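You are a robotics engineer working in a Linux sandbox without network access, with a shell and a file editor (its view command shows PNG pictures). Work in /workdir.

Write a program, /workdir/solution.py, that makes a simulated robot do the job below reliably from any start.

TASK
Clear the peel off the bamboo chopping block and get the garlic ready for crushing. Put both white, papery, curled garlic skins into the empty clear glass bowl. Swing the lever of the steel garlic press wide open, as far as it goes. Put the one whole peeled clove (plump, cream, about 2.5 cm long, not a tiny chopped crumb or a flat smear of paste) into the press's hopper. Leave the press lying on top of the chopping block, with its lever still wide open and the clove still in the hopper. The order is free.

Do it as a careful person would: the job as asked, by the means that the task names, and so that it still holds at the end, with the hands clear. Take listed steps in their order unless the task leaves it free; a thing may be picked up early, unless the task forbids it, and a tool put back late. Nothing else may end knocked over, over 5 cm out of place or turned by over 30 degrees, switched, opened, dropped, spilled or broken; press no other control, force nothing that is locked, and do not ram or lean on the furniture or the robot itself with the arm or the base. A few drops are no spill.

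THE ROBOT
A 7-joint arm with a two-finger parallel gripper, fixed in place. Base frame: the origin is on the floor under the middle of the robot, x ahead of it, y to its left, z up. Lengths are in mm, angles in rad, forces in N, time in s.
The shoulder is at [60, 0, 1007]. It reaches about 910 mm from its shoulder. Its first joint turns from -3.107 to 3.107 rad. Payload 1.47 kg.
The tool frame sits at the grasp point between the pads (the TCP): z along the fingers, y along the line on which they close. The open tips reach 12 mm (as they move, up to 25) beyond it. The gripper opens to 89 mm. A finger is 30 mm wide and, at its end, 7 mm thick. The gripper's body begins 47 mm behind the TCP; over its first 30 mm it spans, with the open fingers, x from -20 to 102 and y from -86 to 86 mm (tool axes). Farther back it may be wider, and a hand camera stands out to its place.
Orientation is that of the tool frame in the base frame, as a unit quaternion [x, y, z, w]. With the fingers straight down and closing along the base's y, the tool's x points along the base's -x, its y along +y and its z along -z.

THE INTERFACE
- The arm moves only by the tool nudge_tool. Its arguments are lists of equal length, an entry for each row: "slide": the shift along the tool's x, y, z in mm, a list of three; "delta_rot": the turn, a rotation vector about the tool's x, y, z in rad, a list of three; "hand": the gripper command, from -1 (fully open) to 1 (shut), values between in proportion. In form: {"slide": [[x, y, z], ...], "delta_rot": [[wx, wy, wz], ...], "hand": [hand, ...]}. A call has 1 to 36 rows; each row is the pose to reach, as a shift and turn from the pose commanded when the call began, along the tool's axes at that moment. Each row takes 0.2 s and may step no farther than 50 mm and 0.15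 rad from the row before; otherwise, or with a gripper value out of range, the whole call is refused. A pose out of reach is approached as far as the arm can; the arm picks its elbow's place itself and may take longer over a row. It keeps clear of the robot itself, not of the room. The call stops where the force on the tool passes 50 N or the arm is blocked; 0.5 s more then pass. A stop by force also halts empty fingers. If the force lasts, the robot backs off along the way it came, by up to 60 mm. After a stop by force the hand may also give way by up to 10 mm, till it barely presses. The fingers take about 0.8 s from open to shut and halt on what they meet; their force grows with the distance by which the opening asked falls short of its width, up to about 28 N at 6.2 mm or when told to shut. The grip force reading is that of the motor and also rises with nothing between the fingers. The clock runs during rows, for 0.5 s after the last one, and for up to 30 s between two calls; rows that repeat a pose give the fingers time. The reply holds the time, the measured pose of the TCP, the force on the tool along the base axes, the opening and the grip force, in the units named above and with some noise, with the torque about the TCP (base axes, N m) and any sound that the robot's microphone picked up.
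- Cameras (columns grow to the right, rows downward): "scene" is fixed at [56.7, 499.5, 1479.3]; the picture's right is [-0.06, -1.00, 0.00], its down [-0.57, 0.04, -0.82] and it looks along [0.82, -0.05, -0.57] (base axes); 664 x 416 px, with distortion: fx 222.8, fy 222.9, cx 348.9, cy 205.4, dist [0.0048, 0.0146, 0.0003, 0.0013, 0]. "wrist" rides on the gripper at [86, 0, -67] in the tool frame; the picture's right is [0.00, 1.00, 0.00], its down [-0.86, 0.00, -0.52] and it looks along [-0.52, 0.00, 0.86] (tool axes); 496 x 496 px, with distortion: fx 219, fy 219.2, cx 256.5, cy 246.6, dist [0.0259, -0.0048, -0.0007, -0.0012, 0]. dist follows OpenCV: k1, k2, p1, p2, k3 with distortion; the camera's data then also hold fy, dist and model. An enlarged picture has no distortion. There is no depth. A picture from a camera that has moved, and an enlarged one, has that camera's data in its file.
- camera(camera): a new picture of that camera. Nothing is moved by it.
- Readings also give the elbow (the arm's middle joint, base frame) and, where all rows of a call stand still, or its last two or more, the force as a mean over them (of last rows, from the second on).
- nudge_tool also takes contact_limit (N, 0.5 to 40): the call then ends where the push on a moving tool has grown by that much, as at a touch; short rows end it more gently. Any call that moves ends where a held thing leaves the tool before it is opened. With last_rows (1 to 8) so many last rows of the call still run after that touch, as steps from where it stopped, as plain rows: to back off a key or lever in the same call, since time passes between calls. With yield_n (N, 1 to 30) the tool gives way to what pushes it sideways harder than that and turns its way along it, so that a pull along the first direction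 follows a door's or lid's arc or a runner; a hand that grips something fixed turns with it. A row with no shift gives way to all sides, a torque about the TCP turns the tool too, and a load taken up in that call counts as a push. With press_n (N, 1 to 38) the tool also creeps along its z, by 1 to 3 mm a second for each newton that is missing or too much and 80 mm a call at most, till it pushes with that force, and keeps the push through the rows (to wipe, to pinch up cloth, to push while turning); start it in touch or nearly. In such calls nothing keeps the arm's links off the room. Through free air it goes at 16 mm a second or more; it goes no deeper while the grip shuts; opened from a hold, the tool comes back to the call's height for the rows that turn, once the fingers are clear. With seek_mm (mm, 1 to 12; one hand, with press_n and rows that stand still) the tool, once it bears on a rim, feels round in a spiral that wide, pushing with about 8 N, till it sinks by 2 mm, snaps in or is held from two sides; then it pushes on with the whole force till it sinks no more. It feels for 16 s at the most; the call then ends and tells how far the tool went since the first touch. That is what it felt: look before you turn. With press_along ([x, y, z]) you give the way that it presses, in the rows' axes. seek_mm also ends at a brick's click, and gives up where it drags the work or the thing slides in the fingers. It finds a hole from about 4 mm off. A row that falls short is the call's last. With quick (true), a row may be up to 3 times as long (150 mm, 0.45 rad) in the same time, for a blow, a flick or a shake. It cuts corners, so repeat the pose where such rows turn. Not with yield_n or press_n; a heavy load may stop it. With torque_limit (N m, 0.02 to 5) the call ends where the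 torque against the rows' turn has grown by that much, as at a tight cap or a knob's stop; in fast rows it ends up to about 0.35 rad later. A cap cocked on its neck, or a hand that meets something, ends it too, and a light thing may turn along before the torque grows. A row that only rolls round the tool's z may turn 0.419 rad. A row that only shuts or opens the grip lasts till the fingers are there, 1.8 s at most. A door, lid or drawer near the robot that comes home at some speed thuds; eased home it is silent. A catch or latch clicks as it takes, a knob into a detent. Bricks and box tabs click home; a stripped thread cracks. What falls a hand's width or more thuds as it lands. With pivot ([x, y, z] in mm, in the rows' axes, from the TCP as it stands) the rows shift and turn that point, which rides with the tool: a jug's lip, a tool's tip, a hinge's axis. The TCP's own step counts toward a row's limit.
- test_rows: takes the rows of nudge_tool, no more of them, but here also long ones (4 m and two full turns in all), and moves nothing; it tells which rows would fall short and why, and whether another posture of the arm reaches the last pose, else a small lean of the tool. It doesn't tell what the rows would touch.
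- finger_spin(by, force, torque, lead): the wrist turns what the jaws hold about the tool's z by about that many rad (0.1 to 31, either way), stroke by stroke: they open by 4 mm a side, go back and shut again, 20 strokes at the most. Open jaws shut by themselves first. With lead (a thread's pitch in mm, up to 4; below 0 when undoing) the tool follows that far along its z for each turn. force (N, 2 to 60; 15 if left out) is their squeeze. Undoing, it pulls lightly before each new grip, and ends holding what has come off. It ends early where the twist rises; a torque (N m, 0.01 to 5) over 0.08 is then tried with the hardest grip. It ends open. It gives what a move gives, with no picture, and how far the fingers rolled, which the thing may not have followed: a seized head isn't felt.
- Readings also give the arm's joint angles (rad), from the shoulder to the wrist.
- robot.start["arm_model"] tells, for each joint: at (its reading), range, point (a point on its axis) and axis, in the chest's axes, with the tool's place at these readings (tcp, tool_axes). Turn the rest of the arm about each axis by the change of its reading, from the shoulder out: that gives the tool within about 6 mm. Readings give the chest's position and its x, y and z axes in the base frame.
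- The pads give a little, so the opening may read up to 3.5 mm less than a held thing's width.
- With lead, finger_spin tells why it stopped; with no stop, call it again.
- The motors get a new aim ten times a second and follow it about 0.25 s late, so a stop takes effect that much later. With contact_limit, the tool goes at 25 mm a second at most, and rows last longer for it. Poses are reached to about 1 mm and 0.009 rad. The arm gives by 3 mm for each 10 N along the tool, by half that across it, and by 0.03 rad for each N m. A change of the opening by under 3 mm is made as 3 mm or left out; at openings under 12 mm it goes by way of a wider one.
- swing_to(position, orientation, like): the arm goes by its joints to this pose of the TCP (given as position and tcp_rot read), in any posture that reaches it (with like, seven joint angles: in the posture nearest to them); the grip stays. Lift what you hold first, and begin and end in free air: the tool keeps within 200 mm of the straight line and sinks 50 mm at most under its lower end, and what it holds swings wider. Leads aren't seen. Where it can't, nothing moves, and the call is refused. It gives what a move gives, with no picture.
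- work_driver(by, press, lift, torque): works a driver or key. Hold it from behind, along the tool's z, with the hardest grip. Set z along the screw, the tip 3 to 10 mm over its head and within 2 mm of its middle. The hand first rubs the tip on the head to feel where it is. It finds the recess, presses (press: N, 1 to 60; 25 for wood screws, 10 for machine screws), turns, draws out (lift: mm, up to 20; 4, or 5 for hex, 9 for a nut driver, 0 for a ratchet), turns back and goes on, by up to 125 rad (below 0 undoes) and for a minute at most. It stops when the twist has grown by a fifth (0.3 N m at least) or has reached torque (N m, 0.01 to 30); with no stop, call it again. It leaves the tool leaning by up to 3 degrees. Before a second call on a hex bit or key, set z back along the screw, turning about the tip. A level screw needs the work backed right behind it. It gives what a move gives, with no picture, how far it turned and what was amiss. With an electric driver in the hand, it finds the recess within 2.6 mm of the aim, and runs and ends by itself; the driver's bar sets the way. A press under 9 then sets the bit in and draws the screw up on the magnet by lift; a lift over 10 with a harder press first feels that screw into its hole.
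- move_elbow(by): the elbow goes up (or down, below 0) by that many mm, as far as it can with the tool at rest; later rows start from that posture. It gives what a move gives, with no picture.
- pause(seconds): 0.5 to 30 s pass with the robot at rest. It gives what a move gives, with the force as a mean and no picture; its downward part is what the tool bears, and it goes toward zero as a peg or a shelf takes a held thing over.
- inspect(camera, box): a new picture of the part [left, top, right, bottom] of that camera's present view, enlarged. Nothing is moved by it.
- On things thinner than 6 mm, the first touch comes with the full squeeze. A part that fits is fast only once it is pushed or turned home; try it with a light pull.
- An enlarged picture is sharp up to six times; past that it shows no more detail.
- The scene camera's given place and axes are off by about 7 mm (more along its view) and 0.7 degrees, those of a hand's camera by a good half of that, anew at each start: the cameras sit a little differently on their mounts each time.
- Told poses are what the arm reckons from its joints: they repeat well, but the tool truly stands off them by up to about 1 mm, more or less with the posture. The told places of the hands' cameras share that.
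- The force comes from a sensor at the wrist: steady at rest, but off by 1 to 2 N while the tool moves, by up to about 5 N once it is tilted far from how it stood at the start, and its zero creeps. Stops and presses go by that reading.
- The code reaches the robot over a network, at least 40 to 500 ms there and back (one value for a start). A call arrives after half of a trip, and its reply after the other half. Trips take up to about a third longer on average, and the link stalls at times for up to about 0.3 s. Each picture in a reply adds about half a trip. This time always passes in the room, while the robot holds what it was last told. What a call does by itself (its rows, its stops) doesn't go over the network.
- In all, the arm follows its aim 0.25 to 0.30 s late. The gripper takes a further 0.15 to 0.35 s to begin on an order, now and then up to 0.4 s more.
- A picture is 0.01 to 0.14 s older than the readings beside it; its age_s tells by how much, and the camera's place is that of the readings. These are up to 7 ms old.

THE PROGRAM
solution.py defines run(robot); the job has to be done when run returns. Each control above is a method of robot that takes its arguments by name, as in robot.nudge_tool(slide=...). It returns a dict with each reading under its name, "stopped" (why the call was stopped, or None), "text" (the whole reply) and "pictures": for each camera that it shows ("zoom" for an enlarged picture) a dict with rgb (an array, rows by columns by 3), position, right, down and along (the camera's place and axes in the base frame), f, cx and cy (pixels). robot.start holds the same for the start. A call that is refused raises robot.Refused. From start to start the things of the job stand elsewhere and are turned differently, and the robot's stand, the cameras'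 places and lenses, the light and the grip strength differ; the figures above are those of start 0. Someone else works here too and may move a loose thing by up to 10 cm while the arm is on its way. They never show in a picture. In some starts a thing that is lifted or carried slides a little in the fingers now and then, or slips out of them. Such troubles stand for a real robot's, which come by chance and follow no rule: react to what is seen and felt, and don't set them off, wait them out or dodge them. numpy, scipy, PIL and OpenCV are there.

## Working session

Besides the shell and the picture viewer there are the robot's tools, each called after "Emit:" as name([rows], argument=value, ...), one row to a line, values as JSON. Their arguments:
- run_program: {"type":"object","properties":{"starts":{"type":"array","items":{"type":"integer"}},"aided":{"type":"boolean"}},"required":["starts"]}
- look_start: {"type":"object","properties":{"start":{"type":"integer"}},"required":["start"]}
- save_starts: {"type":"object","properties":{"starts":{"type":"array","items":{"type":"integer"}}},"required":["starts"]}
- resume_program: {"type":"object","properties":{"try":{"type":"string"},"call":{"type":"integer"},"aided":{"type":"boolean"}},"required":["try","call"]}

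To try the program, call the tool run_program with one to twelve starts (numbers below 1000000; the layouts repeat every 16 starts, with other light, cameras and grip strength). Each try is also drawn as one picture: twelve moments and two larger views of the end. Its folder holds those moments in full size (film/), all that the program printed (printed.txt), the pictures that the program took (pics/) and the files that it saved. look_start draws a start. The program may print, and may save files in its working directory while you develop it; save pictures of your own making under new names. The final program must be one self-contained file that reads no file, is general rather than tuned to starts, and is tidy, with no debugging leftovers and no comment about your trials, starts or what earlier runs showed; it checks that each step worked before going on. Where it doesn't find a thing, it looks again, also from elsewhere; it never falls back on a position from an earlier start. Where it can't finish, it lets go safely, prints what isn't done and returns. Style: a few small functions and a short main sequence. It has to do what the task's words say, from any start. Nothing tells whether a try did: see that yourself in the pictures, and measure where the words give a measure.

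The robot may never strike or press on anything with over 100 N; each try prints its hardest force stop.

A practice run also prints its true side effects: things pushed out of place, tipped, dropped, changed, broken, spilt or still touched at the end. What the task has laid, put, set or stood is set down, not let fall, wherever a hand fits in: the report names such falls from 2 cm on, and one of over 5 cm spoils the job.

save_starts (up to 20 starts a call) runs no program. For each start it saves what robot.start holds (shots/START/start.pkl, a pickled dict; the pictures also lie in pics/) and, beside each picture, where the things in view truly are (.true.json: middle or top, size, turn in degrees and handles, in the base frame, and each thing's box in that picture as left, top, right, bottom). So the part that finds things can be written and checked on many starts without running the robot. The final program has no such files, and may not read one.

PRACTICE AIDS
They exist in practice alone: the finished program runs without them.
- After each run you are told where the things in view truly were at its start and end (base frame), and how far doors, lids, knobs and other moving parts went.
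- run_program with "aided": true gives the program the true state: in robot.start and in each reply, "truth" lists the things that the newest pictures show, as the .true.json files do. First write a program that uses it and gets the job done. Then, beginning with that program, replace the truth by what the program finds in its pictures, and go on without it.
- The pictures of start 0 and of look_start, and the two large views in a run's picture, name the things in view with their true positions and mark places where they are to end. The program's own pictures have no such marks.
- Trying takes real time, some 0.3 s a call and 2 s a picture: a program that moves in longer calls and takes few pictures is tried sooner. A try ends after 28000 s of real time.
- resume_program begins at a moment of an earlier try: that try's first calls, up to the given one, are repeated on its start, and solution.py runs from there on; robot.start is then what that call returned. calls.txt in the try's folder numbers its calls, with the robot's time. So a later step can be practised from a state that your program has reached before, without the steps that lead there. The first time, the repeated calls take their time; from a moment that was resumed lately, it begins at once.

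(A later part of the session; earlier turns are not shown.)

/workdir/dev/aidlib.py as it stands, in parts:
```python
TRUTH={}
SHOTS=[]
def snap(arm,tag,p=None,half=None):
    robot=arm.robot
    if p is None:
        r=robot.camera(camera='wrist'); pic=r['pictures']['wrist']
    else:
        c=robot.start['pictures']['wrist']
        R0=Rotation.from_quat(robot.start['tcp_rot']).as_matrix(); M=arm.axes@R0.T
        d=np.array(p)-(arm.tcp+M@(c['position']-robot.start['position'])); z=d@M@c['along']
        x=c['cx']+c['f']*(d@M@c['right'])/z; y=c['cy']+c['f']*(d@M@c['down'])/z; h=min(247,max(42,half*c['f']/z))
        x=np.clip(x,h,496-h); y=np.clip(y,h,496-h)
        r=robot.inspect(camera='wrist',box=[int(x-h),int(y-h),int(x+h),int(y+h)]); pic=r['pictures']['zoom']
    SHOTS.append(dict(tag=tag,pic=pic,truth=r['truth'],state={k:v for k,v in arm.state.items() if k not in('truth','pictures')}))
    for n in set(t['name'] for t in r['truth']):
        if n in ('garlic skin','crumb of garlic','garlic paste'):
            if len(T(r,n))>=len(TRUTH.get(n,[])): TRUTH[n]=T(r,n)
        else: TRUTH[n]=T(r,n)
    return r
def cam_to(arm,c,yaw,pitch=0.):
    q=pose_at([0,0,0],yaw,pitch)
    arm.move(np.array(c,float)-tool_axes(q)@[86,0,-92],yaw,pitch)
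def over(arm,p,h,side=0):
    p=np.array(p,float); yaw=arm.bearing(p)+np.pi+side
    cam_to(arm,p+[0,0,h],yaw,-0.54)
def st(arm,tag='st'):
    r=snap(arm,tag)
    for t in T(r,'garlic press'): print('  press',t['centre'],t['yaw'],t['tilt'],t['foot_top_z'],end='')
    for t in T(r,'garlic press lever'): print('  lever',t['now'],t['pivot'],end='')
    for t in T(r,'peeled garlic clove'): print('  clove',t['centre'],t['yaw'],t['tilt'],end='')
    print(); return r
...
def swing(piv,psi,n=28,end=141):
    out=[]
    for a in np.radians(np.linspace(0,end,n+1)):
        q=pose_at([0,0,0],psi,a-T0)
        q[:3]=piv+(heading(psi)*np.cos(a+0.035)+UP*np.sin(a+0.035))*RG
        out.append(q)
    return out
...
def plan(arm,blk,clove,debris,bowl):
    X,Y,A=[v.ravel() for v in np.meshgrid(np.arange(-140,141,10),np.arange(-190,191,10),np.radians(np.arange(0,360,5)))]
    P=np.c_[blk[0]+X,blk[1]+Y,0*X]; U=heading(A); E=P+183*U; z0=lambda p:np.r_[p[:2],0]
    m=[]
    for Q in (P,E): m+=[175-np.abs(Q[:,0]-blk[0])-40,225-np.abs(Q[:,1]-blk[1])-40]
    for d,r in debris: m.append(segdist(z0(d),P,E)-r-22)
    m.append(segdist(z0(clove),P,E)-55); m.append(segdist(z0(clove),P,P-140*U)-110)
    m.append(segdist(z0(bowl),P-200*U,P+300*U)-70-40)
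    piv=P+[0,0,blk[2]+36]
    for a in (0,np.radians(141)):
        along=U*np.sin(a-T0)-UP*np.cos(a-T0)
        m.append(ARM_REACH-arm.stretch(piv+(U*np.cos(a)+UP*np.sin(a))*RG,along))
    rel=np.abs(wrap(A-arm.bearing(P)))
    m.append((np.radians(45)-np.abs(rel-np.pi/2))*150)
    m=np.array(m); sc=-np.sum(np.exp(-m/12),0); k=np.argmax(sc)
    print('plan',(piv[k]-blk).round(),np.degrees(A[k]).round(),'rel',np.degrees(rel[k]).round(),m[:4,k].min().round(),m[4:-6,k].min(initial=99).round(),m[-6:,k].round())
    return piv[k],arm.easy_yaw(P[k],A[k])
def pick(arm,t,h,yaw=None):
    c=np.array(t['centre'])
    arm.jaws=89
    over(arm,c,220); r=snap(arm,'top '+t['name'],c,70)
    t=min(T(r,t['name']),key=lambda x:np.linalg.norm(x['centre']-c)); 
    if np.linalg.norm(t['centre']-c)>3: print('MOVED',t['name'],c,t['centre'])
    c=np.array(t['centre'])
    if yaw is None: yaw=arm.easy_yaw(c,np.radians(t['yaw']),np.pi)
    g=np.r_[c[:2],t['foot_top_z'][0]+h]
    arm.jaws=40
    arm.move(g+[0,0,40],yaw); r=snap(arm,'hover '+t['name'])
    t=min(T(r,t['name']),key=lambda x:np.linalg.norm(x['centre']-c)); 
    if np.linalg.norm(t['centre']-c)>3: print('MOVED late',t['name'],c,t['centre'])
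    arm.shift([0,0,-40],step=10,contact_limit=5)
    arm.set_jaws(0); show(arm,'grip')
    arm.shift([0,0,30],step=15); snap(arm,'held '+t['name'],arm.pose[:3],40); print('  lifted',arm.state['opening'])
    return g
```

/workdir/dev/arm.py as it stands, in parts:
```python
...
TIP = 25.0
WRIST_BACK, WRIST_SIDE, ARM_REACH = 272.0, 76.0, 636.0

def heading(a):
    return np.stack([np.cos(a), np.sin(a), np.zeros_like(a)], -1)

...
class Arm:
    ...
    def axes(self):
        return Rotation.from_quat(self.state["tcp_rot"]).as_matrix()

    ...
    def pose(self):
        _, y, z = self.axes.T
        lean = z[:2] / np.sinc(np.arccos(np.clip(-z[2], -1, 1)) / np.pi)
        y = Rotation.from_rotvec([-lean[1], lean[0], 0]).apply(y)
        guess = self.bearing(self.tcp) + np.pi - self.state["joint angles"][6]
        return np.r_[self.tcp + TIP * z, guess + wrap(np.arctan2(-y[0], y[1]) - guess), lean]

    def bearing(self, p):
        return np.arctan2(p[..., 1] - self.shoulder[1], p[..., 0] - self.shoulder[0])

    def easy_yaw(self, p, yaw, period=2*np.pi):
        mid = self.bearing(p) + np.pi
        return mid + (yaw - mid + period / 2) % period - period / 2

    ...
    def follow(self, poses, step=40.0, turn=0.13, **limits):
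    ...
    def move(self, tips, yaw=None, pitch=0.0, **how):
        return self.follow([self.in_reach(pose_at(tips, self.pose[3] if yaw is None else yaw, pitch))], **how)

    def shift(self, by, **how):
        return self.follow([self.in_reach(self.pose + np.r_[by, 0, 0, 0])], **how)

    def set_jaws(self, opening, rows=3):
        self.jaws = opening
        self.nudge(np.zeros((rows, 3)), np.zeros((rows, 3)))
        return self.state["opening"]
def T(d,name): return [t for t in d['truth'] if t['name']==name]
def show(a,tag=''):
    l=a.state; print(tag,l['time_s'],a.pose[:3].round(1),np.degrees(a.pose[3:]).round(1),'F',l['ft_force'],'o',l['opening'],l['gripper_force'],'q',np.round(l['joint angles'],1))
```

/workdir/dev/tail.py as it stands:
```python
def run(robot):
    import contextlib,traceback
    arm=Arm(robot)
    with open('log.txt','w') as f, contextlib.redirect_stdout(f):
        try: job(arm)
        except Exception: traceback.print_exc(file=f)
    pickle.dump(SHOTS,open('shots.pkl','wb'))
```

View /workdir/tmp/m.png

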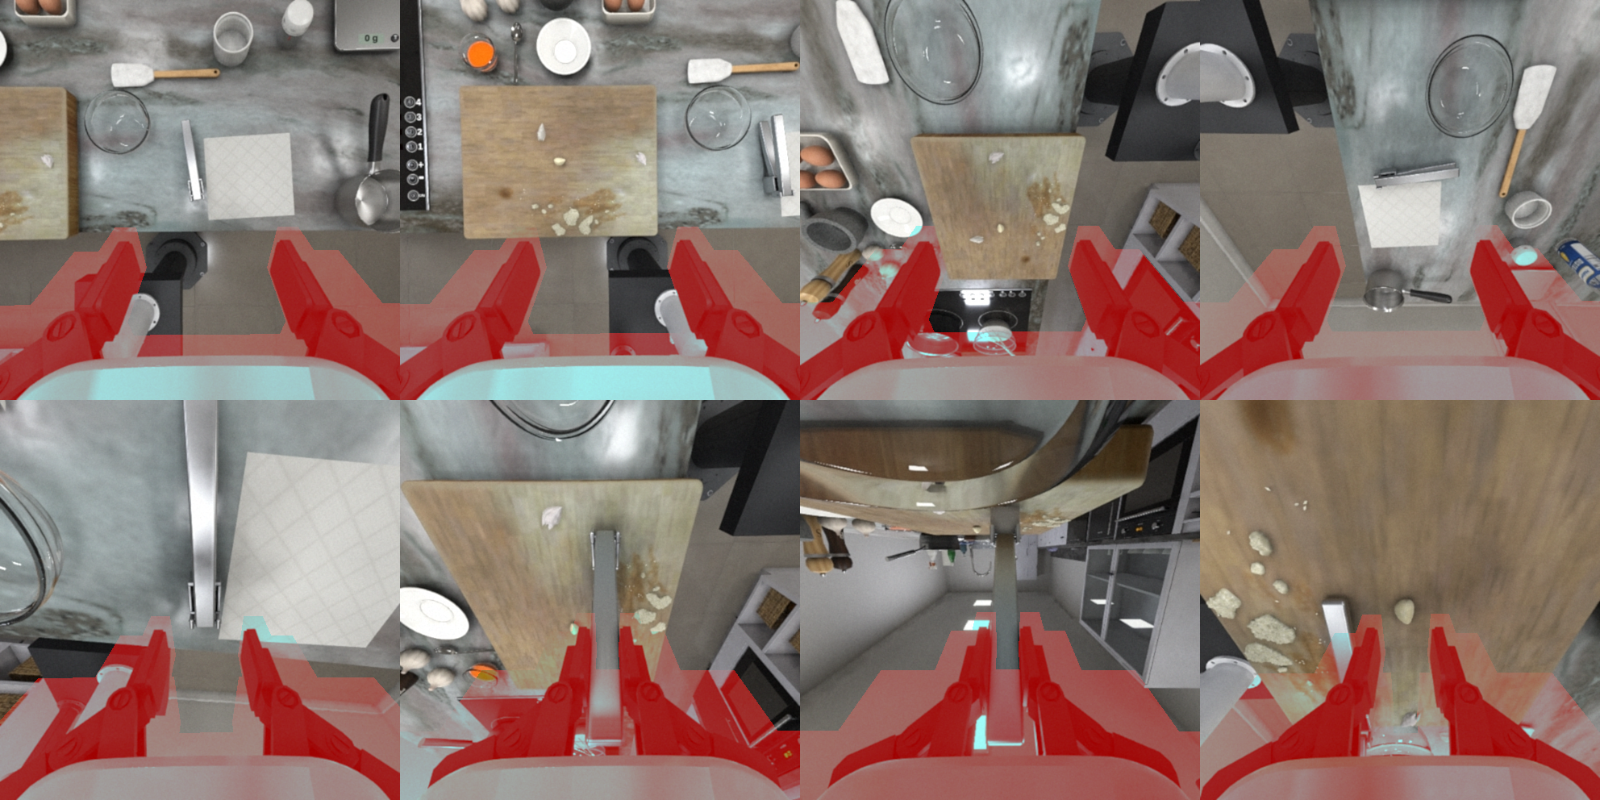

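```bash
cd /workdir; sed -i 's/ARM_REACH = 272.0, 76.0, 636.0/ARM_REACH = 272.0, 76.0, 644.0/' dev/arm.py; python3 - <<'E'
s=open('dev/aidlib.py').read()
s=s[:s.index('def pick(')].replace("m.append(ARM_REACH-arm","m.append(ARM_REACH-8-arm")
s=s.replace("    for n in set(t['name'] for t in r['truth']):","""    for n in ('glass scraps bowl','garlic press','peeled garlic clove'):
        if n in TRUTH and T(r,n) and n not in HELD and np.linalg.norm(np.array(TRUTH[n][0]['centre'])-T(r,n)[0]['centre'])>6: print('MOVED',n,tag,arm.state['time_s'],TRUTH[n][0]['centre'],T(r,n)[0]['centre'],T(r,n)[0]['tilt'])
    for n in set(t['name'] for t in r['truth']):""").replace("SHOTS=[]","SHOTS=[]; HELD=set()")
open('dev/aidlib.py','w').write(s)
E
cat > dev/job1.py <<'E'
def near(r,name,c): return min(T(r,name),key=lambda x:np.linalg.norm(x['centre']-c))
def pick(arm,t,want=None):
    c=np.array(t['centre']); name=t['name']; arm.jaws=89
    over(arm,c,220 if want is None else 300); t=near(snap(arm,'top '+name,c,70),name,c)
    for k in range(3):
        c=np.array(t['centre']); ys=[arm.easy_yaw(c,np.radians(t['yaw'])+k*np.pi) for k in (0,1)]
        yaw=arm.easy_yaw(c,ys[0],np.pi) if want is None else min(ys,key=lambda y:abs(y-want))
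        g=np.r_[c[:2],t['foot_top_z'][0]]; arm.jaws=32
        if want is not None and k==0: arm.move(g+[0,0,180],yaw)
        arm.move(g+[0,0,45],yaw); t=near(snap(arm,'hover '+name,c,60),name,c)
        if np.linalg.norm(t['centre']-c)<3: break
        print('MOVED',name,arm.state['time_s'],c,t['centre'])
    arm.shift([0,0,-22],step=15); arm.shift([0,0,-28],step=3,contact_limit=2)
    if want is not None: arm.shift([0,0,1.5])
    HELD.add(name)
    o=arm.set_jaws(8); F=arm.state['ft_force']; q=arm.pose
    arm.shift([0,0,15],step=10); r=snap(arm,'held '+name,arm.pose[:3],40); print('grip',t['size'],q[:3].round(),np.degrees(q[4:]).round(),o,F,arm.state['opening'],near(r,name,c)['centre'])
    return arm.state['opening']>9.5
def job(arm):
    for c,yaw,pit in [([430,-220,1330],np.pi,-0.54),([430,220,1330],np.pi,-0.54),([500,30,1280],np.pi/2,0),([500,-30,1280],1.5*np.pi,0)]:
        cam_to(arm,c,yaw,pit); snap(arm,'survey')
    blk=np.array(TRUTH['chopping block top'][0]['top']); b=arm.bearing(blk); mid=blk-heading(b)*60
    for rel,pit,back in [(1.5*np.pi,0,90),(np.pi,-0.54,0),(np.pi,0,90),(0.5*np.pi,0,90)]:
        cam_to(arm,mid+[0,0,230]-heading(b+rel)*back,b+rel,pit); snap(arm,'calib'); snap(arm,'calibzoom',mid,150)
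    cam_to(arm,blk+[-60,0,330],np.pi,-0.54); snap(arm,'block',blk,250)
    debris=[(np.array(t['centre']),max(t['size'][:2])/2 if 'size' in t else 18) for t in TRUTH['crumb of garlic']+TRUTH['garlic paste']]
    B=lambda:np.array(TRUTH['glass scraps bowl'][0]['centre'])
    for t in list(TRUTH['garlic skin']):
      for trial in range(3):
        if not pick(arm,t): t=near(snap(arm,'lost'),t['name'],np.array(t['centre'])); print('MISSED',t['centre']); arm.shift([0,0,60]); continue
        arm.shift([0,0,17]); ok=True
        for k in range(3):
            b=np.r_[B()[:2],955]; ok=ok and arm.move(b,arm.easy_yaw(b,arm.pose[3],np.pi),step=25); r=snap(arm,'overbowl')
            if np.linalg.norm(B()[:2]-b[:2])<5: break
        if not ok: t=near(r,t['name'],arm.pose[:3]); print('LOST',arm.pose[:3].round(),t['centre'],t['tilt']); arm.shift([0,0,60]); continue
        b[2]=888; arm.move(b+[0,0,15],step=15); arm.move(b-[0,0,4],step=3,contact_limit=2); print('bowl z',arm.pose[2].round(1),arm.state['opening'])
        arm.shift([0,0,1]); arm.set_jaws(34); arm.move(b+[0,0,120]); break
    arm.jaws=89
    over(arm,B(),260); r=snap(arm,'bowl',B(),130); print([(t['centre']-B()).tolist() for t in T(r,'garlic skin')])
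    c=np.array(TRUTH['garlic press'][0]['centre'])
    over(arm,c,260); snap(arm,'press',c,130)
    cam_to(arm,c+[0,0,230]-heading(arm.bearing(c)+np.pi)*110,arm.bearing(c)+np.pi); snap(arm,'press',c,130)
    piv,psi=plan(arm,blk,np.array(TRUTH['peeled garlic clove'][0]['centre']),debris,B())
    for k in range(3):
        pr=TRUTH['garlic press'][0]; psi0=np.radians(pr['yaw']); c=np.array(pr['centre'])
        g=c-heading(psi0)*57; g[2]=880+6; yaw=arm.easy_yaw(g,psi0,np.pi); arm.jaws=50
        arm.move(g+[0,0,70],yaw); snap(arm,'hover press')
        if np.linalg.norm(TRUTH['garlic press'][0]['centre']-c)<4: break
    HELD.add('garlic press')
    arm.move(g,step=10,contact_limit=6); arm.set_jaws(0); show(arm,'press')
    arm.move(g+[0,0,75],step=15); snap(arm,'held press')
    q=piv+heading(psi)*31+[0,0,-30]; y2=arm.easy_yaw(q,yaw+psi-psi0)
    ok=arm.move(q+[0,0,32],y2,step=20,turn=0.08); st(arm,'held press')
    if not ok: show(arm,'LOST'); arm.jaws=89; arm.shift([0,0,100]); over(arm,TRUTH['garlic press'][0]['centre'],260); st(arm,'lost press'); return
    arm.move(q-[0,0,4],step=5,contact_limit=4); arm.set_jaws(55)
    arm.move(q+[0,0,130]); r=st(arm,'placed'); HELD.discard('garlic press')
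    piv=np.array(TRUTH['garlic press lever'][0]['pivot']); psi=arm.easy_yaw(piv,np.radians(TRUTH['garlic press'][0]['yaw']))
    arc=swing(piv,psi); arm.jaws=45
    arm.follow([arc[0]+[0,0,100,0,0,0]]); arm.follow([arc[0]+[0,0,35,0,0,0]]); snap(arm,'prelever')
    arm.follow([arc[0]],step=8,contact_limit=5); arm.set_jaws(0)
    arm.follow(arc[1:5]); snap(arm,'swing'); arm.follow(arc[5:]); show(arm,'swung')
    arm.set_jaws(45); arm.shift(-arm.axes[:,2]*75); arm.shift([0,0,110])
    hop=piv+heading(psi)*25; y3=arm.easy_yaw(hop,psi+np.pi)
    arm.move(hop+[0,0,200],y3); arm.jaws=89
    cam_to(arm,hop+[0,0,200]+heading(psi)*110,y3); r=snap(arm,'open',hop+heading(psi)*20,100); st(arm,'openfull')
    hop=np.array(TRUTH['garlic press hopper'][0]['top']); psi=np.radians(TRUTH['garlic press'][0]['yaw'])
    arm.shift([0,0,80]); t=TRUTH['peeled garlic clove'][0]; c=np.array(t['centre'])
    arm.move(c+[0,0,200],arm.bearing(c)+np.pi)
    if not pick(arm,t,y3): print('MISSED clove'); return
    ok=arm.move(np.r_[arm.pose[:2],923+36],y3,step=15)
    ok=ok and arm.move(np.r_[hop[:2],923+38]+heading(psi)*30,y3,step=15); snap(arm,'nearhop',hop+[0,0,25],50)
    if not ok: st(arm,'LOST clove'); return
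    arm.move(np.r_[hop[:2],923+38],step=10,contact_limit=3); snap(arm,'overhop',hop+[0,0,25],50)
    arm.move(np.r_[hop[:2],923+15],step=3,contact_limit=2)
    arm.shift([0,0,1.5]); arm.set_jaws(30)
    arm.shift(heading(psi)*15+[0,0,40]); arm.jaws=89; arm.shift([0,0,80]); snap(arm,'end',hop,60); st(arm); print(hop)
E
cat dev/arm.py dev/aidlib.py dev/job1.py dev/tail.py > solution.py
```

```text
(no output)
```

Emit:
run_program(starts=[0,2,3,5,6,9], aided=true)

```text
start 0: the program ran to its end; ended at 188 s after 130 calls; force stops 2, the hardest at 50 N; side effects: none; picture: runs/011_start0/film.png
truly, at the start (base frame, mm): garlic skin middle [738.0, 218.0, 929.0], turned 116.0 degrees; glass scraps bowl middle [709.0, -84.0, 913.0], turned -90.0 degrees; garlic skin middle [574.0, 294.0, 931.0], turned 179.0 degrees; garlic press lever middle [563.0, -265.0, 916.0], turned to -0.0 degrees (shut 0.0, open 140.0); peeled garlic clove middle [617.0, 274.0, 930.0], turned -90.0 degrees; garlic press hopper top [613.0, -237.0, 884.0], turned -151.0 degrees; garlic press middle [558.0, -268.0, 901.0], turned -151.0 degrees; chopping block top top [617.0, 274.0, 923.0], turned -90.0 degrees; garlic paste middle [472.0, 213.0, 925.0]; garlic paste middle [489.0, 252.0, 925.0]
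truly, at the end (base frame, mm): garlic skin middle [728.0, 203.0, 929.0], turned 160.0 degrees; glass scraps bowl middle [709.0, -84.0, 913.0], turned -90.0 degrees; garlic skin middle [711.0, -83.0, 893.0], turned -178.0 degrees; garlic press lever middle [571.0, 35.0, 1012.0], turned to 140.0 degrees (shut 0.0, open 140.0); peeled garlic clove middle [569.0, 123.0, 933.0], turned -47.0 degrees; garlic press hopper top [564.0, 123.0, 927.0], turned 95.0 degrees; garlic press middle [559.0, 186.0, 944.0], turned 95.0 degrees; chopping block top top [618.0, 274.0, 923.0], turned -90.0 degrees; crumb of garlic middle [501.0, 168.0, 925.0], turned -90.0 degrees; crumb of garlic middle [478.0, 193.0, 925.0], turned -90.0 degrees; garlic paste middle [472.0, 213.0, 925.0]; garlic paste middle [489.0, 252.0, 925.0]; crumb of garlic middle [516.0, 298.0, 926.0], turned -90.0 degrees; bamboo chopping block middle [618.0, 274.0, 901.0], turned -90.0 degrees; garlic paste middle [460.0, 281.0, 924.0]; saucer middle [895.0, 265.0, 890.0], turned -90.0 degrees
truly, parts that move: garlic press lever turns from 0 (shut) to 140 (open) degrees: -0 at the start, -0 to 140 on the way, 140 at the end; hob power key slides from 0 (shut) to 2 (open) mm: -0 at the start, -0 to -0 on the way, -0 at the end; minus key slides from 0 (shut) to 2 (open) mm: -0 at the start, -0 to -0 on the way, -0 at the end; top utensil unit drawer slides from 0 (shut) to 475 (open) mm: 0 at the start, 0 to 0 on the way, 0 at the end; dial turns from 0 (shut) to 355 (open) degrees: 0 at the start, 0 to 0 on the way, 0 at the end; second utensil unit drawer slides from 0 (shut) to 475 (open) mm: 0 at the start, 0 to 0 on the way, 0 at the end

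start 2: the program ran to its end; ended at 212 s after 137 calls; force stops 3, the hardest at 50 N; side effects: none; picture: runs/011_start2/film.png
truly, at the start (base frame, mm): garlic skin middle [627.0, 50.0, 929.0], turned -98.0 degrees; glass scraps bowl middle [532.0, -163.0, 913.0], turned 114.0 degrees; garlic skin middle [613.0, 132.0, 931.0], turned -180.0 degrees; garlic press lever middle [351.0, -219.0, 916.0], turned to -0.0 degrees (shut 0.0, open 140.0); peeled garlic clove middle [467.0, 224.0, 930.0], turned -90.0 degrees; garlic press hopper top [325.0, -270.0, 885.0], turned 63.0 degrees; garlic press middle [354.0, -214.0, 901.0], turned 63.0 degrees; chopping block top top [467.0, 224.0, 923.0], turned -90.0 degrees; kitchen paper sheet middle [440.0, -430.0, 880.0], its own corners [[329.0, -326.0, 880.0], [341.0, -545.0, 880.0], [551.0, -534.0, 880.0], [539.0, -315.0, 880.0]], 100% lying open
truly, at the end (base frame, mm): garlic skin middle [532.0, -164.0, 891.0], turned -46.0 degrees; glass scraps bowl middle [532.0, -163.0, 913.0], turned 115.0 degrees; garlic skin middle [532.0, -161.0, 905.0], turned -174.0 degrees; garlic press lever middle [367.0, 415.0, 1012.0], turned to 140.0 degrees (shut 0.0, open 140.0); peeled garlic clove middle [435.0, 359.0, 935.0], turned -7.0 degrees; garlic press hopper top [436.0, 359.0, 927.0], turned -39.0 degrees; garlic press middle [484.0, 319.0, 944.0], turned -39.0 degrees; chopping block top top [468.0, 224.0, 923.0], turned -90.0 degrees; crumb of garlic middle [366.0, 283.0, 927.0], turned -90.0 degrees; crumb of garlic middle [354.0, 264.0, 925.0], turned -90.0 degrees; crumb of garlic middle [366.0, 248.0, 926.0], turned -90.0 degrees; bamboo chopping block middle [468.0, 224.0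, 901.0], turned -90.0 degrees; garlic paste middle [310.0, 231.0, 924.0]; garlic paste middle [339.0, 202.0, 925.0]; garlic paste middle [322.0, 163.0, 925.0]; crumb of garlic middle [328.0, 143.0, 925.0], turned -90.0 degrees
truly, parts that move: garlic press lever turns from 0 (shut) to 140 (open) degrees: -0 at the start, -0 to 140 on the way, 140 at the end; hob power key slides from 0 (shut) to 2 (open) mm: -0 at the start, -0 to -0 on the way, -0 at the end; minus key slides from 0 (shut) to 2 (open) mm: -0 at the start, -0 to -0 on the way, -0 at the end; plus key slides from 0 (shut) to 2 (open) mm: -0 at the start, -0 to -0 on the way, -0 at the end; front right zone key slides from 0 (shut) to 2 (open) mm: -0 at the start, -0 to -0 on the way, -0 at the end

start 3: the program ran to its end; ended at 211 s after 136 calls; force stops 1, the hardest at 50 N; side effects: none; picture: runs/011_start3/film.png
truly, at the start (base frame, mm): garlic skin middle [674.0, 280.0, 929.0], turned 65.0 degrees; glass scraps bowl middle [627.0, -132.0, 913.0], turned 85.0 degrees; garlic skin middle [560.0, 233.0, 931.0], turned -16.0 degrees; garlic press lever middle [441.0, -182.0, 916.0], turned to -0.0 degrees (shut 0.0, open 140.0); peeled garlic clove middle [517.0, 224.0, 930.0], turned -90.0 degrees; garlic press hopper top [498.0, -186.0, 885.0], turned 176.0 degrees; garlic press middle [435.0, -182.0, 901.0], turned 176.0 degrees; chopping block top top [518.0, 224.0, 923.0], turned -90.0 degrees; kitchen paper sheet middle [490.0, -430.0, 880.0], its own corners [[379.0, -326.0, 880.0], [391.0, -545.0, 880.0], [601.0, -534.0, 880.0], [589.0, -315.0, 880.0]], 100% lying open
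truly, at the end (base frame, mm): glass scraps bowl middle [627.0, -132.0, 913.0], turned 85.0 degrees; garlic press lever middle [417.0, 427.0, 1012.0], turned to 140.0 degrees (shut 0.0, open 140.0); peeled garlic clove middle [476.0, 361.0, 935.0], turned -40.0 degrees; garlic press hopper top [480.0, 365.0, 927.0], turned -45.0 degrees; garlic press middle [524.0, 320.0, 944.0], turned -45.0 degrees; chopping block top top [518.0, 224.0, 923.0], turned -90.0 degrees; crumb of garlic middle [416.0, 283.0, 927.0], turned -90.0 degrees; crumb of garlic middle [404.0, 264.0, 925.0], turned -90.0 degrees; crumb of garlic middle [416.0, 248.0, 926.0], turned -90.0 degrees; bamboo chopping block middle [518.0, 224.0, 901.0], turned -90.0 degrees; garlic paste middle [360.0, 231.0, 924.0]; garlic paste middle [389.0, 202.0, 925.0]; garlic paste middle [372.0, 163.0, 925.0]; crumb of garlic middle [378.0, 143.0, 925.0], turned -90.0 degrees; minus key middle [485.0, 595.0, 885.0], slid to -0.0 (shut 0.0, open 2.0); plus key middle [520.0, 595.0, 885.0], slid to -0.0 (shut 0.0, open 2.0)
truly, parts that move: garlic press lever turns from 0 (shut) to 140 (open) degrees: -0 at the start, -0 to 140 on the way, 140 at the end; top utensil unit drawer slides from 0 (shut) to 475 (open) mm: 0 at the start, 0 to 0 on the way, 0 at the end; front right zone key slides from 0 (shut) to 2 (open) mm: -0 at the start, -0 to -0 on the way, -0 at the end; back right zone key slides from 0 (shut) to 2 (open) mm: -0 at the start, -0 to -0 on the way, -0 at the end; front left zone key slides from 0 (shut) to 2 (open) mm: -0 at the start, -0 to -0 on the way, -0 at the end; hob power key slides from 0 (shut) to 2 (open) mm: -0 at the start, -0 to -0 on the way, -0 at the end; minus key slides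 from 0 (shut) to 2 (open) mm: -0 at the start, -0 to -0 on the way, -0 at the end; plus key slides from 0 (shut) to 2 (open) mm: -0 at the start, -0 to -0 on the way, -0 at the end

start 5: the program ran to its end; ended at 191 s after 115 calls; force stops 0; side effects: none; picture: runs/011_start5/film.png
truly, at the start (base frame, mm): garlic skin middle [645.0, 269.0, 929.0], turned -99.0 degrees; glass scraps bowl middle [631.0, -16.0, 913.0], turned 39.0 degrees; garlic skin middle [446.0, 177.0, 931.0], turned 130.0 degrees; garlic press lever middle [422.0, -163.0, 916.0], turned to -0.0 degrees (shut 0.0, open 140.0); peeled garlic clove middle [568.0, 324.0, 930.0], turned -90.0 degrees; garlic press hopper top [429.0, -106.0, 885.0], turned -98.0 degrees; garlic press middle [421.0, -168.0, 901.0], turned -98.0 degrees; chopping block top top [568.0, 324.0, 923.0], turned -90.0 degrees; kitchen paper sheet middle [540.0, -330.0, 880.0], its own corners [[429.0, -226.0, 880.0], [441.0, -445.0, 880.0], [651.0, -434.0, 880.0], [639.0, -215.0, 880.0]], 100% lying open
truly, at the end (base frame, mm): garlic skin middle [635.0, -15.0, 891.0], turned -96.0 degrees; glass scraps bowl middle [631.0, -16.0, 913.0], turned 39.0 degrees; garlic skin middle [618.0, -37.0, 891.0], turned 131.0 degrees; garlic press lever middle [500.0, 79.0, 1012.0], turned to 140.0 degrees (shut 0.0, open 140.0); peeled garlic clove middle [507.0, 169.0, 933.0], turned -83.0 degrees; garlic press hopper top [500.0, 168.0, 927.0], turned 90.0 degrees; garlic press middle [500.0, 231.0, 944.0], turned 90.0 degrees; chopping block top top [568.0, 324.0, 923.0], turned -90.0 degrees; crumb of garlic middle [452.0, 218.0, 925.0], turned -90.0 degrees; crumb of garlic middle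 [428.0, 243.0, 925.0], turned -90.0 degrees; garlic paste middle [422.0, 263.0, 925.0]; garlic paste middle [439.0, 301.0, 925.0]; crumb of garlic middle [466.0, 348.0, 926.0], turned -90.0 degrees; garlic paste middle [410.0, 331.0, 924.0]; bamboo chopping block middle [568.0, 324.0, 901.0], turned -90.0 degrees; crumb of garlic middle [454.0, 364.0, 925.0], turned -90.0 degrees
truly, parts that move: garlic press lever turns from 0 (shut) to 140 (open) degrees: -0 at the start, -0 to 140 on the way, 140 at the end

start 6: the program ran to its end; ended at 211 s after 137 calls; force stops 0; side effects: kitchen paper was pushed out of place; picture: runs/011_start6/film.png
truly, at the start (base frame, mm): garlic skin middle [535.0, 63.0, 929.0], turned -13.0 degrees; glass scraps bowl middle [566.0, -281.0, 913.0], turned -179.0 degrees; garlic skin middle [664.0, -18.0, 931.0], turned 52.0 degrees; garlic press lever middle [407.0, -327.0, 916.0], turned to -0.0 degrees (shut 0.0, open 140.0); peeled garlic clove middle [517.0, 174.0, 930.0], turned -90.0 degrees; garlic press hopper top [423.0, -272.0, 885.0], turned -107.0 degrees; garlic press middle [405.0, -333.0, 901.0], turned -107.0 degrees; chopping block top top [518.0, 174.0, 923.0], turned -90.0 degrees
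truly, at the end (base frame, mm): garlic skin middle [566.0, -282.0, 891.0], turned -23.0 degrees; glass scraps bowl middle [566.0, -281.0, 913.0], turned -179.0 degrees; garlic skin middle [567.0, -266.0, 897.0], turned 40.0 degrees; garlic press lever middle [416.0, -415.0, 969.0], turned to 140.0 degrees (shut 0.0, open 140.0); peeled garlic clove middle [377.0, -245.0, 887.0], turned 66.0 degrees; garlic press hopper top [379.0, -495.0, 884.0], turned -115.0 degrees; garlic press middle [352.0, -552.0, 901.0], turned -115.0 degrees; chopping block top top [518.0, 174.0, 923.0], turned -90.0 degrees; kitchen paper sheet middle [478.0, -582.0, 881.0], its own corners [[326.0, -590.0, 880.0], [492.0, -729.0, 880.0], [630.0, -575.0, 880.0], [464.0, -431.0, 880.0]], 100% lying open; silicone spatula middle [745.0, -270.0, 886.0], turned 91.0 degrees; garlic paste middle [372.0, 113.0, 925.0]; ramekin middle [810.0, -435.0, 903.0], turned -90.0 degrees
truly, parts that move: garlic press lever turns from 0 (shut) to 140 (open) degrees: -0 at the start, -0 to 140 on the way, 140 at the end; top utensil unit drawer slides from 0 (shut) to 475 (open) mm: 0 at the start, 0 to 0 on the way, 0 at the end; second utensil unit drawer slides from 0 (shut) to 475 (open) mm: 0 at the start, 0 to 0 on the way, 0 at the end

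start 9: the program ran to its end; ended at 248 s after 125 calls; force stops 1, the hardest at 50 N; side effects: none; picture: runs/011_start9/film.png
truly, at the start (base frame, mm): garlic skin middle [460.0, -26.0, 929.0], turned 38.0 degrees; glass scraps bowl middle [620.0, -150.0, 913.0], turned -90.0 degrees; garlic skin middle [628.0, 242.0, 931.0], turned -142.0 degrees; garlic press lever middle [476.0, -215.0, 916.0], turned to -0.0 degrees (shut 0.0, open 140.0); peeled garlic clove middle [517.0, 174.0, 930.0], turned -90.0 degrees; garlic press hopper top [499.0, -162.0, 885.0], turned -113.0 degrees; garlic press middle [474.0, -220.0, 901.0], turned -113.0 degrees; chopping block top top [518.0, 174.0, 923.0], turned -90.0 degrees; crumb of garlic middle [378.0, 93.0, 925.0], turned -90.0 degrees; garlic paste middle [372.0, 113.0, 925.0]; garlic paste middle [389.0, 152.0, 925.0]; garlic paste middle [360.0, 181.0, 924.0]; crumb of garlic middle [416.0, 198.0, 926.0], turned -90.0 degrees; crumb of garlic middle [404.0, 214.0, 925.0], turned -90.0 degrees; crumb of garlic middle [415.0, 233.0, 927.0], turned -90.0 degrees; bamboo chopping block middle [518.0, 174.0, 901.0], turned -90.0 degrees
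truly, at the end (base frame, mm): glass scraps bowl middle [620.0, -150.0, 913.0], turned -90.0 degrees; garlic press lever middle [446.0, 383.0, 1012.0], turned to 140.0 degrees (shut 0.0, open 140.0); peeled garlic clove middle [509.0, 314.0, 933.0], turned -74.0 degrees; garlic press hopper top [503.0, 316.0, 927.0], turned -50.0 degrees; garlic press middle [543.0, 268.0, 944.0], turned -50.0 degrees; chopping block top top [518.0, 174.0, 923.0], turned -90.0 degrees; crumb of garlic middle [415.0, 233.0, 927.0], turned -90.0 degrees; crumb of garlic middle [404.0, 214.0, 925.0], turned -90.0 degrees; crumb of garlic middle [416.0, 198.0, 926.0], turned -90.0 degrees; bamboo chopping block middle [518.0, 174.0, 901.0], turned -90.0 degrees; garlic paste middle [360.0, 181.0, 924.0]; garlic paste middle [389.0, 152.0, 925.0]; garlic paste middle [372.0, 113.0, 925.0]; crumb of garlic middle [378.0, 93.0, 925.0], turned -90.0 degrees; plus key middle [520.0, 545.0, 885.0], slid to -0.0 (shut 0.0, open 2.0); minus key middle [485.0, 545.0, 885.0], slid to -0.0 (shut 0.0, open 2.0)
truly, parts that move: garlic press lever turns from 0 (shut) to 140 (open) degrees: -0 at the start, -0 to 140 on the way, 140 at the end; hob power key slides from 0 (shut) to 2 (open) mm: -0 at the start, -0 to -0 on the way, -0 at the end; minus key slides from 0 (shut) to 2 (open) mm: -0 at the start, -0 to -0 on the way, -0 at the end; plus key slides from 0 (shut) to 2 (open) mm: -0 at the start, -0 to -0 on the way, -0 at the end; front right zone key slides from 0 (shut) to 2 (open) mm: -0 at the start, -0 to -0 on the way, -0 at the end; back right zone key slides from 0 (shut) to 2 (open) mm: -0 at the start, -0 to -0 on the way, -0 at the end
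```

```bash
cd /workdir; for d in runs/011_*; do echo == $d; grep -v "force on the tool ch" $d/log.txt | grep -v "^plan\|^  press\|^press\|^swung" | cut -c1-150; done
```

```text
== runs/011_start0
   STOP row 2: the force on the tool passed i [ -0.7   0.1 -13.5]
grip [35.0, 21.0, 13.0] [739. 218. 934.] [7. 2.] 6.9 [-0.6, -0.3, 5.3] 6.9 [738.0, 214.0, 929.0]
MISSED [738.0, 214.0, 929.0]
   STOP  [-1.7  1.8 -7.6]
grip [35.0, 21.0, 13.0] [740. 212. 933.] [7. 2.] 8.8 [0.7, -1.8, 7.4] 8.0 [738.0, 213.0, 929.0]
MISSED [738.0, 213.0, 929.0]
grip [35.0, 21.0, 13.0] [738. 213. 929.] [7. 2.] 8.4 [0.5, -0.9, 3.6] 8.0 [728.0, 203.0, 929.0]
MISSED [728.0, 203.0, 929.0]
grip [37.0, 17.0, 16.0] [574. 295. 924.] [-0.  0.] 15.5 [-0.3, -0.9, 1.6] 15.5 [574.0, 295.0, 947.0]
bowl z 885.6 15.5
[[19.0, 287.0, 16.0], [2.0, 1.0, -20.0]]
grip [25.0, 17.0, 14.0] [617. 273. 924.] [0. 0.] 16.8 [-0.7, -0.3, 0.2] 16.8 [617.0, 275.0, 946.0]
[564. 123. 927.]
== runs/011_start2
   STOP row 1: the force on the tool passed i [ -0.9  -0.3 -14.1]
grip [35.0, 21.0, 13.0] [629.  50. 933.] [ 0. -0.] 8.5 [0.9, 0.2, 6.0] 7.8 [626.0, 45.0, 929.0]
MISSED [626.0, 45.0, 929.0]
   STOP row 2: the held thing left the tool;  [-3.   0.4 -8.4]
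grip [35.0, 21.0, 13.0] [629.  45. 931.] [ 1. -0.] 11.8 [0.0, -0.2, 9.9] 6.3 [625.0, 45.0, 929.0]
MISSED [625.0, 45.0, 929.0]
grip [35.0, 21.0, 13.0] [624.  46. 925.] [-0. -0.] 18.5 [-0.9, 0.4, 2.7] 18.5 [623.0, 44.0, 947.0]
bowl z 886.5 18.5
grip [37.0, 17.0, 16.0] [613. 132. 924.] [-0. -0.] 13.7 [-0.3, -0.1, 2.1] 14.1 [613.0, 131.0, 946.0]
bowl z 896.9 13.7
[[0.0, -1.0, -22.0], [0.0, 2.0, -8.0]]
grip [25.0, 17.0, 14.0] [468. 224. 925.] [-0.  0.] 16.6 [-0.1, 0.1, 0.5] 16.6 [467.0, 224.0, 946.0]
[436. 359. 927.]
== runs/011_start3
   STOP row 2: the held thing left the tool;  [-0.7  1.2 -5. ]
grip [35.0, 21.0, 13.0] [675. 279. 927.] [1. 0.] 15.6 [-0.2, -1.1, 5.6] 6.9 [676.0, 280.0, 929.0]
MISSED [676.0, 280.0, 929.0]
   STOP row 2: the held thing left the tool;  [-0.2 -0.1 -1.8]
grip [35.0, 21.0, 13.0] [677. 280. 926.] [2. 0.] 18.0 [0.1, 0.6, 0.4] 6.9 [674.0, 282.0, 929.0]
MISSED [674.0, 282.0, 929.0]
   STOP  [-1.8  1.  -6. ]
grip [35.0, 21.0, 13.0] [675. 282. 928.] [0. 0.] 13.5 [-1.3, -2.7, 6.9] 12.9 [676.0, 284.0, 938.0]
bowl z 891.6 12.9
grip [37.0, 17.0, 16.0] [560. 233. 923.] [0. 0.] 15.6 [0.3, -1.0, 1.6] 15.6 [559.0, 233.0, 946.0]
bowl z 896.8 15.6
[[-2.0, -4.0, -22.0], [10.0, 21.0, -22.0]]
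grip [25.0, 17.0, 14.0] [518. 224. 925.] [0. 0.] 16.8 [0.3, -0.2, 0.0] 16.8 [519.0, 224.0, 945.0]
[480. 365. 927.]
== runs/011_start5
grip [35.0, 21.0, 13.0] [645. 270. 926.] [-0.  0.] 17.6 [0.4, 0.5, 5.7] 17.6 [642.0, 272.0, 944.0]
bowl z 888.2 17.6
grip [37.0, 17.0, 16.0] [446. 177. 923.] [0. 0.] 15.6 [-0.2, -0.8, 1.4] 15.6 [446.0, 177.0, 945.0]
bowl z 902.2 12.8
[[4.0, 1.0, -22.0], [-13.0, -21.0, -22.0]]
   STOP  [-0.9 -4.   0.2]
grip [25.0, 17.0, 14.0] [568. 323. 923.] [-0. -0.] 16.8 [0.1, -0.4, 0.1] 16.8 [568.0, 324.0, 945.0]
[500. 168. 927.]
== runs/011_start6
   STOP row 2: the held thing left the tool;  [-3.3  1.2 -6.7]
grip [35.0, 21.0, 13.0] [539.  62. 930.] [ 1. -0.] 14.0 [1.2, -1.6, 9.6] 5.6 [536.0, 65.0, 929.0]
MISSED [536.0, 65.0, 929.0]
   STOP row 2: the held thing left the tool;  [-4.  -0.4 -9.3]
grip [35.0, 21.0, 13.0] [539.  66. 932.] [1. 0.] 10.8 [1.3, -1.2, 11.2] 6.4 [534.0, 67.0, 929.0]
MISSED [534.0, 67.0, 929.0]
grip [35.0, 21.0, 13.0] [534.  67. 924.] [ 0. -0.] 20.4 [0.3, -0.2, 0.9] 20.4 [534.0, 67.0, 944.0]
bowl z 885.6 20.4
grip [37.0, 17.0, 16.0] [665. -19. 924.] [0. 0.] 15.5 [0.3, -0.7, 1.0] 15.5 [664.0, -18.0, 946.0]
bowl z 897.9 15.5
[[0.0, -1.0, -22.0], [1.0, 15.0, -16.0]]
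   STOP row 6: the held thing left the tool;  [-0.1 -0.1  0.3]
grip [25.0, 17.0, 14.0] [516. 174. 925.] [-0.  0.] 16.8 [0.2, -0.2, 0.0] 16.8 [516.0, 174.0, 945.0]
MOVED garlic press nearhop 201.8 [415.0, -335.0, 901.0] [352.0, -552.0, 901.0] 0
[ 436. -276.  885.]
== runs/011_start9
grip [35.0, 21.0, 13.0] [464. -27. 934.] [ 1. -0.] 6.8 [0.8, -0.3, 5.4] 7.9 [462.0, -28.0, 929.0]
MISSED [462.0, -28.0, 929.0]
grip [35.0, 21.0, 13.0] [462. -29. 923.] [0. 0.] 20.0 [-0.5, 0.2, 1.0] 20.0 [461.0, -29.0, 944.0]
bowl z 888.5 19.1
grip [37.0, 17.0, 16.0] [627. 242. 923.] [-0. -0.] 15.2 [0.0, -1.2, 2.1] 15.2 [627.0, 242.0, 946.0]
bowl z 895.7 14.7
[[-2.0, 3.0, -22.0], [11.0, -14.0, -23.0]]
grip [25.0, 17.0, 14.0] [516. 174. 924.] [0. 0.] 16.7 [0.4, -0.7, -0.1] 16.7 [517.0, 174.0, 946.0]
[504. 315. 927.]
```

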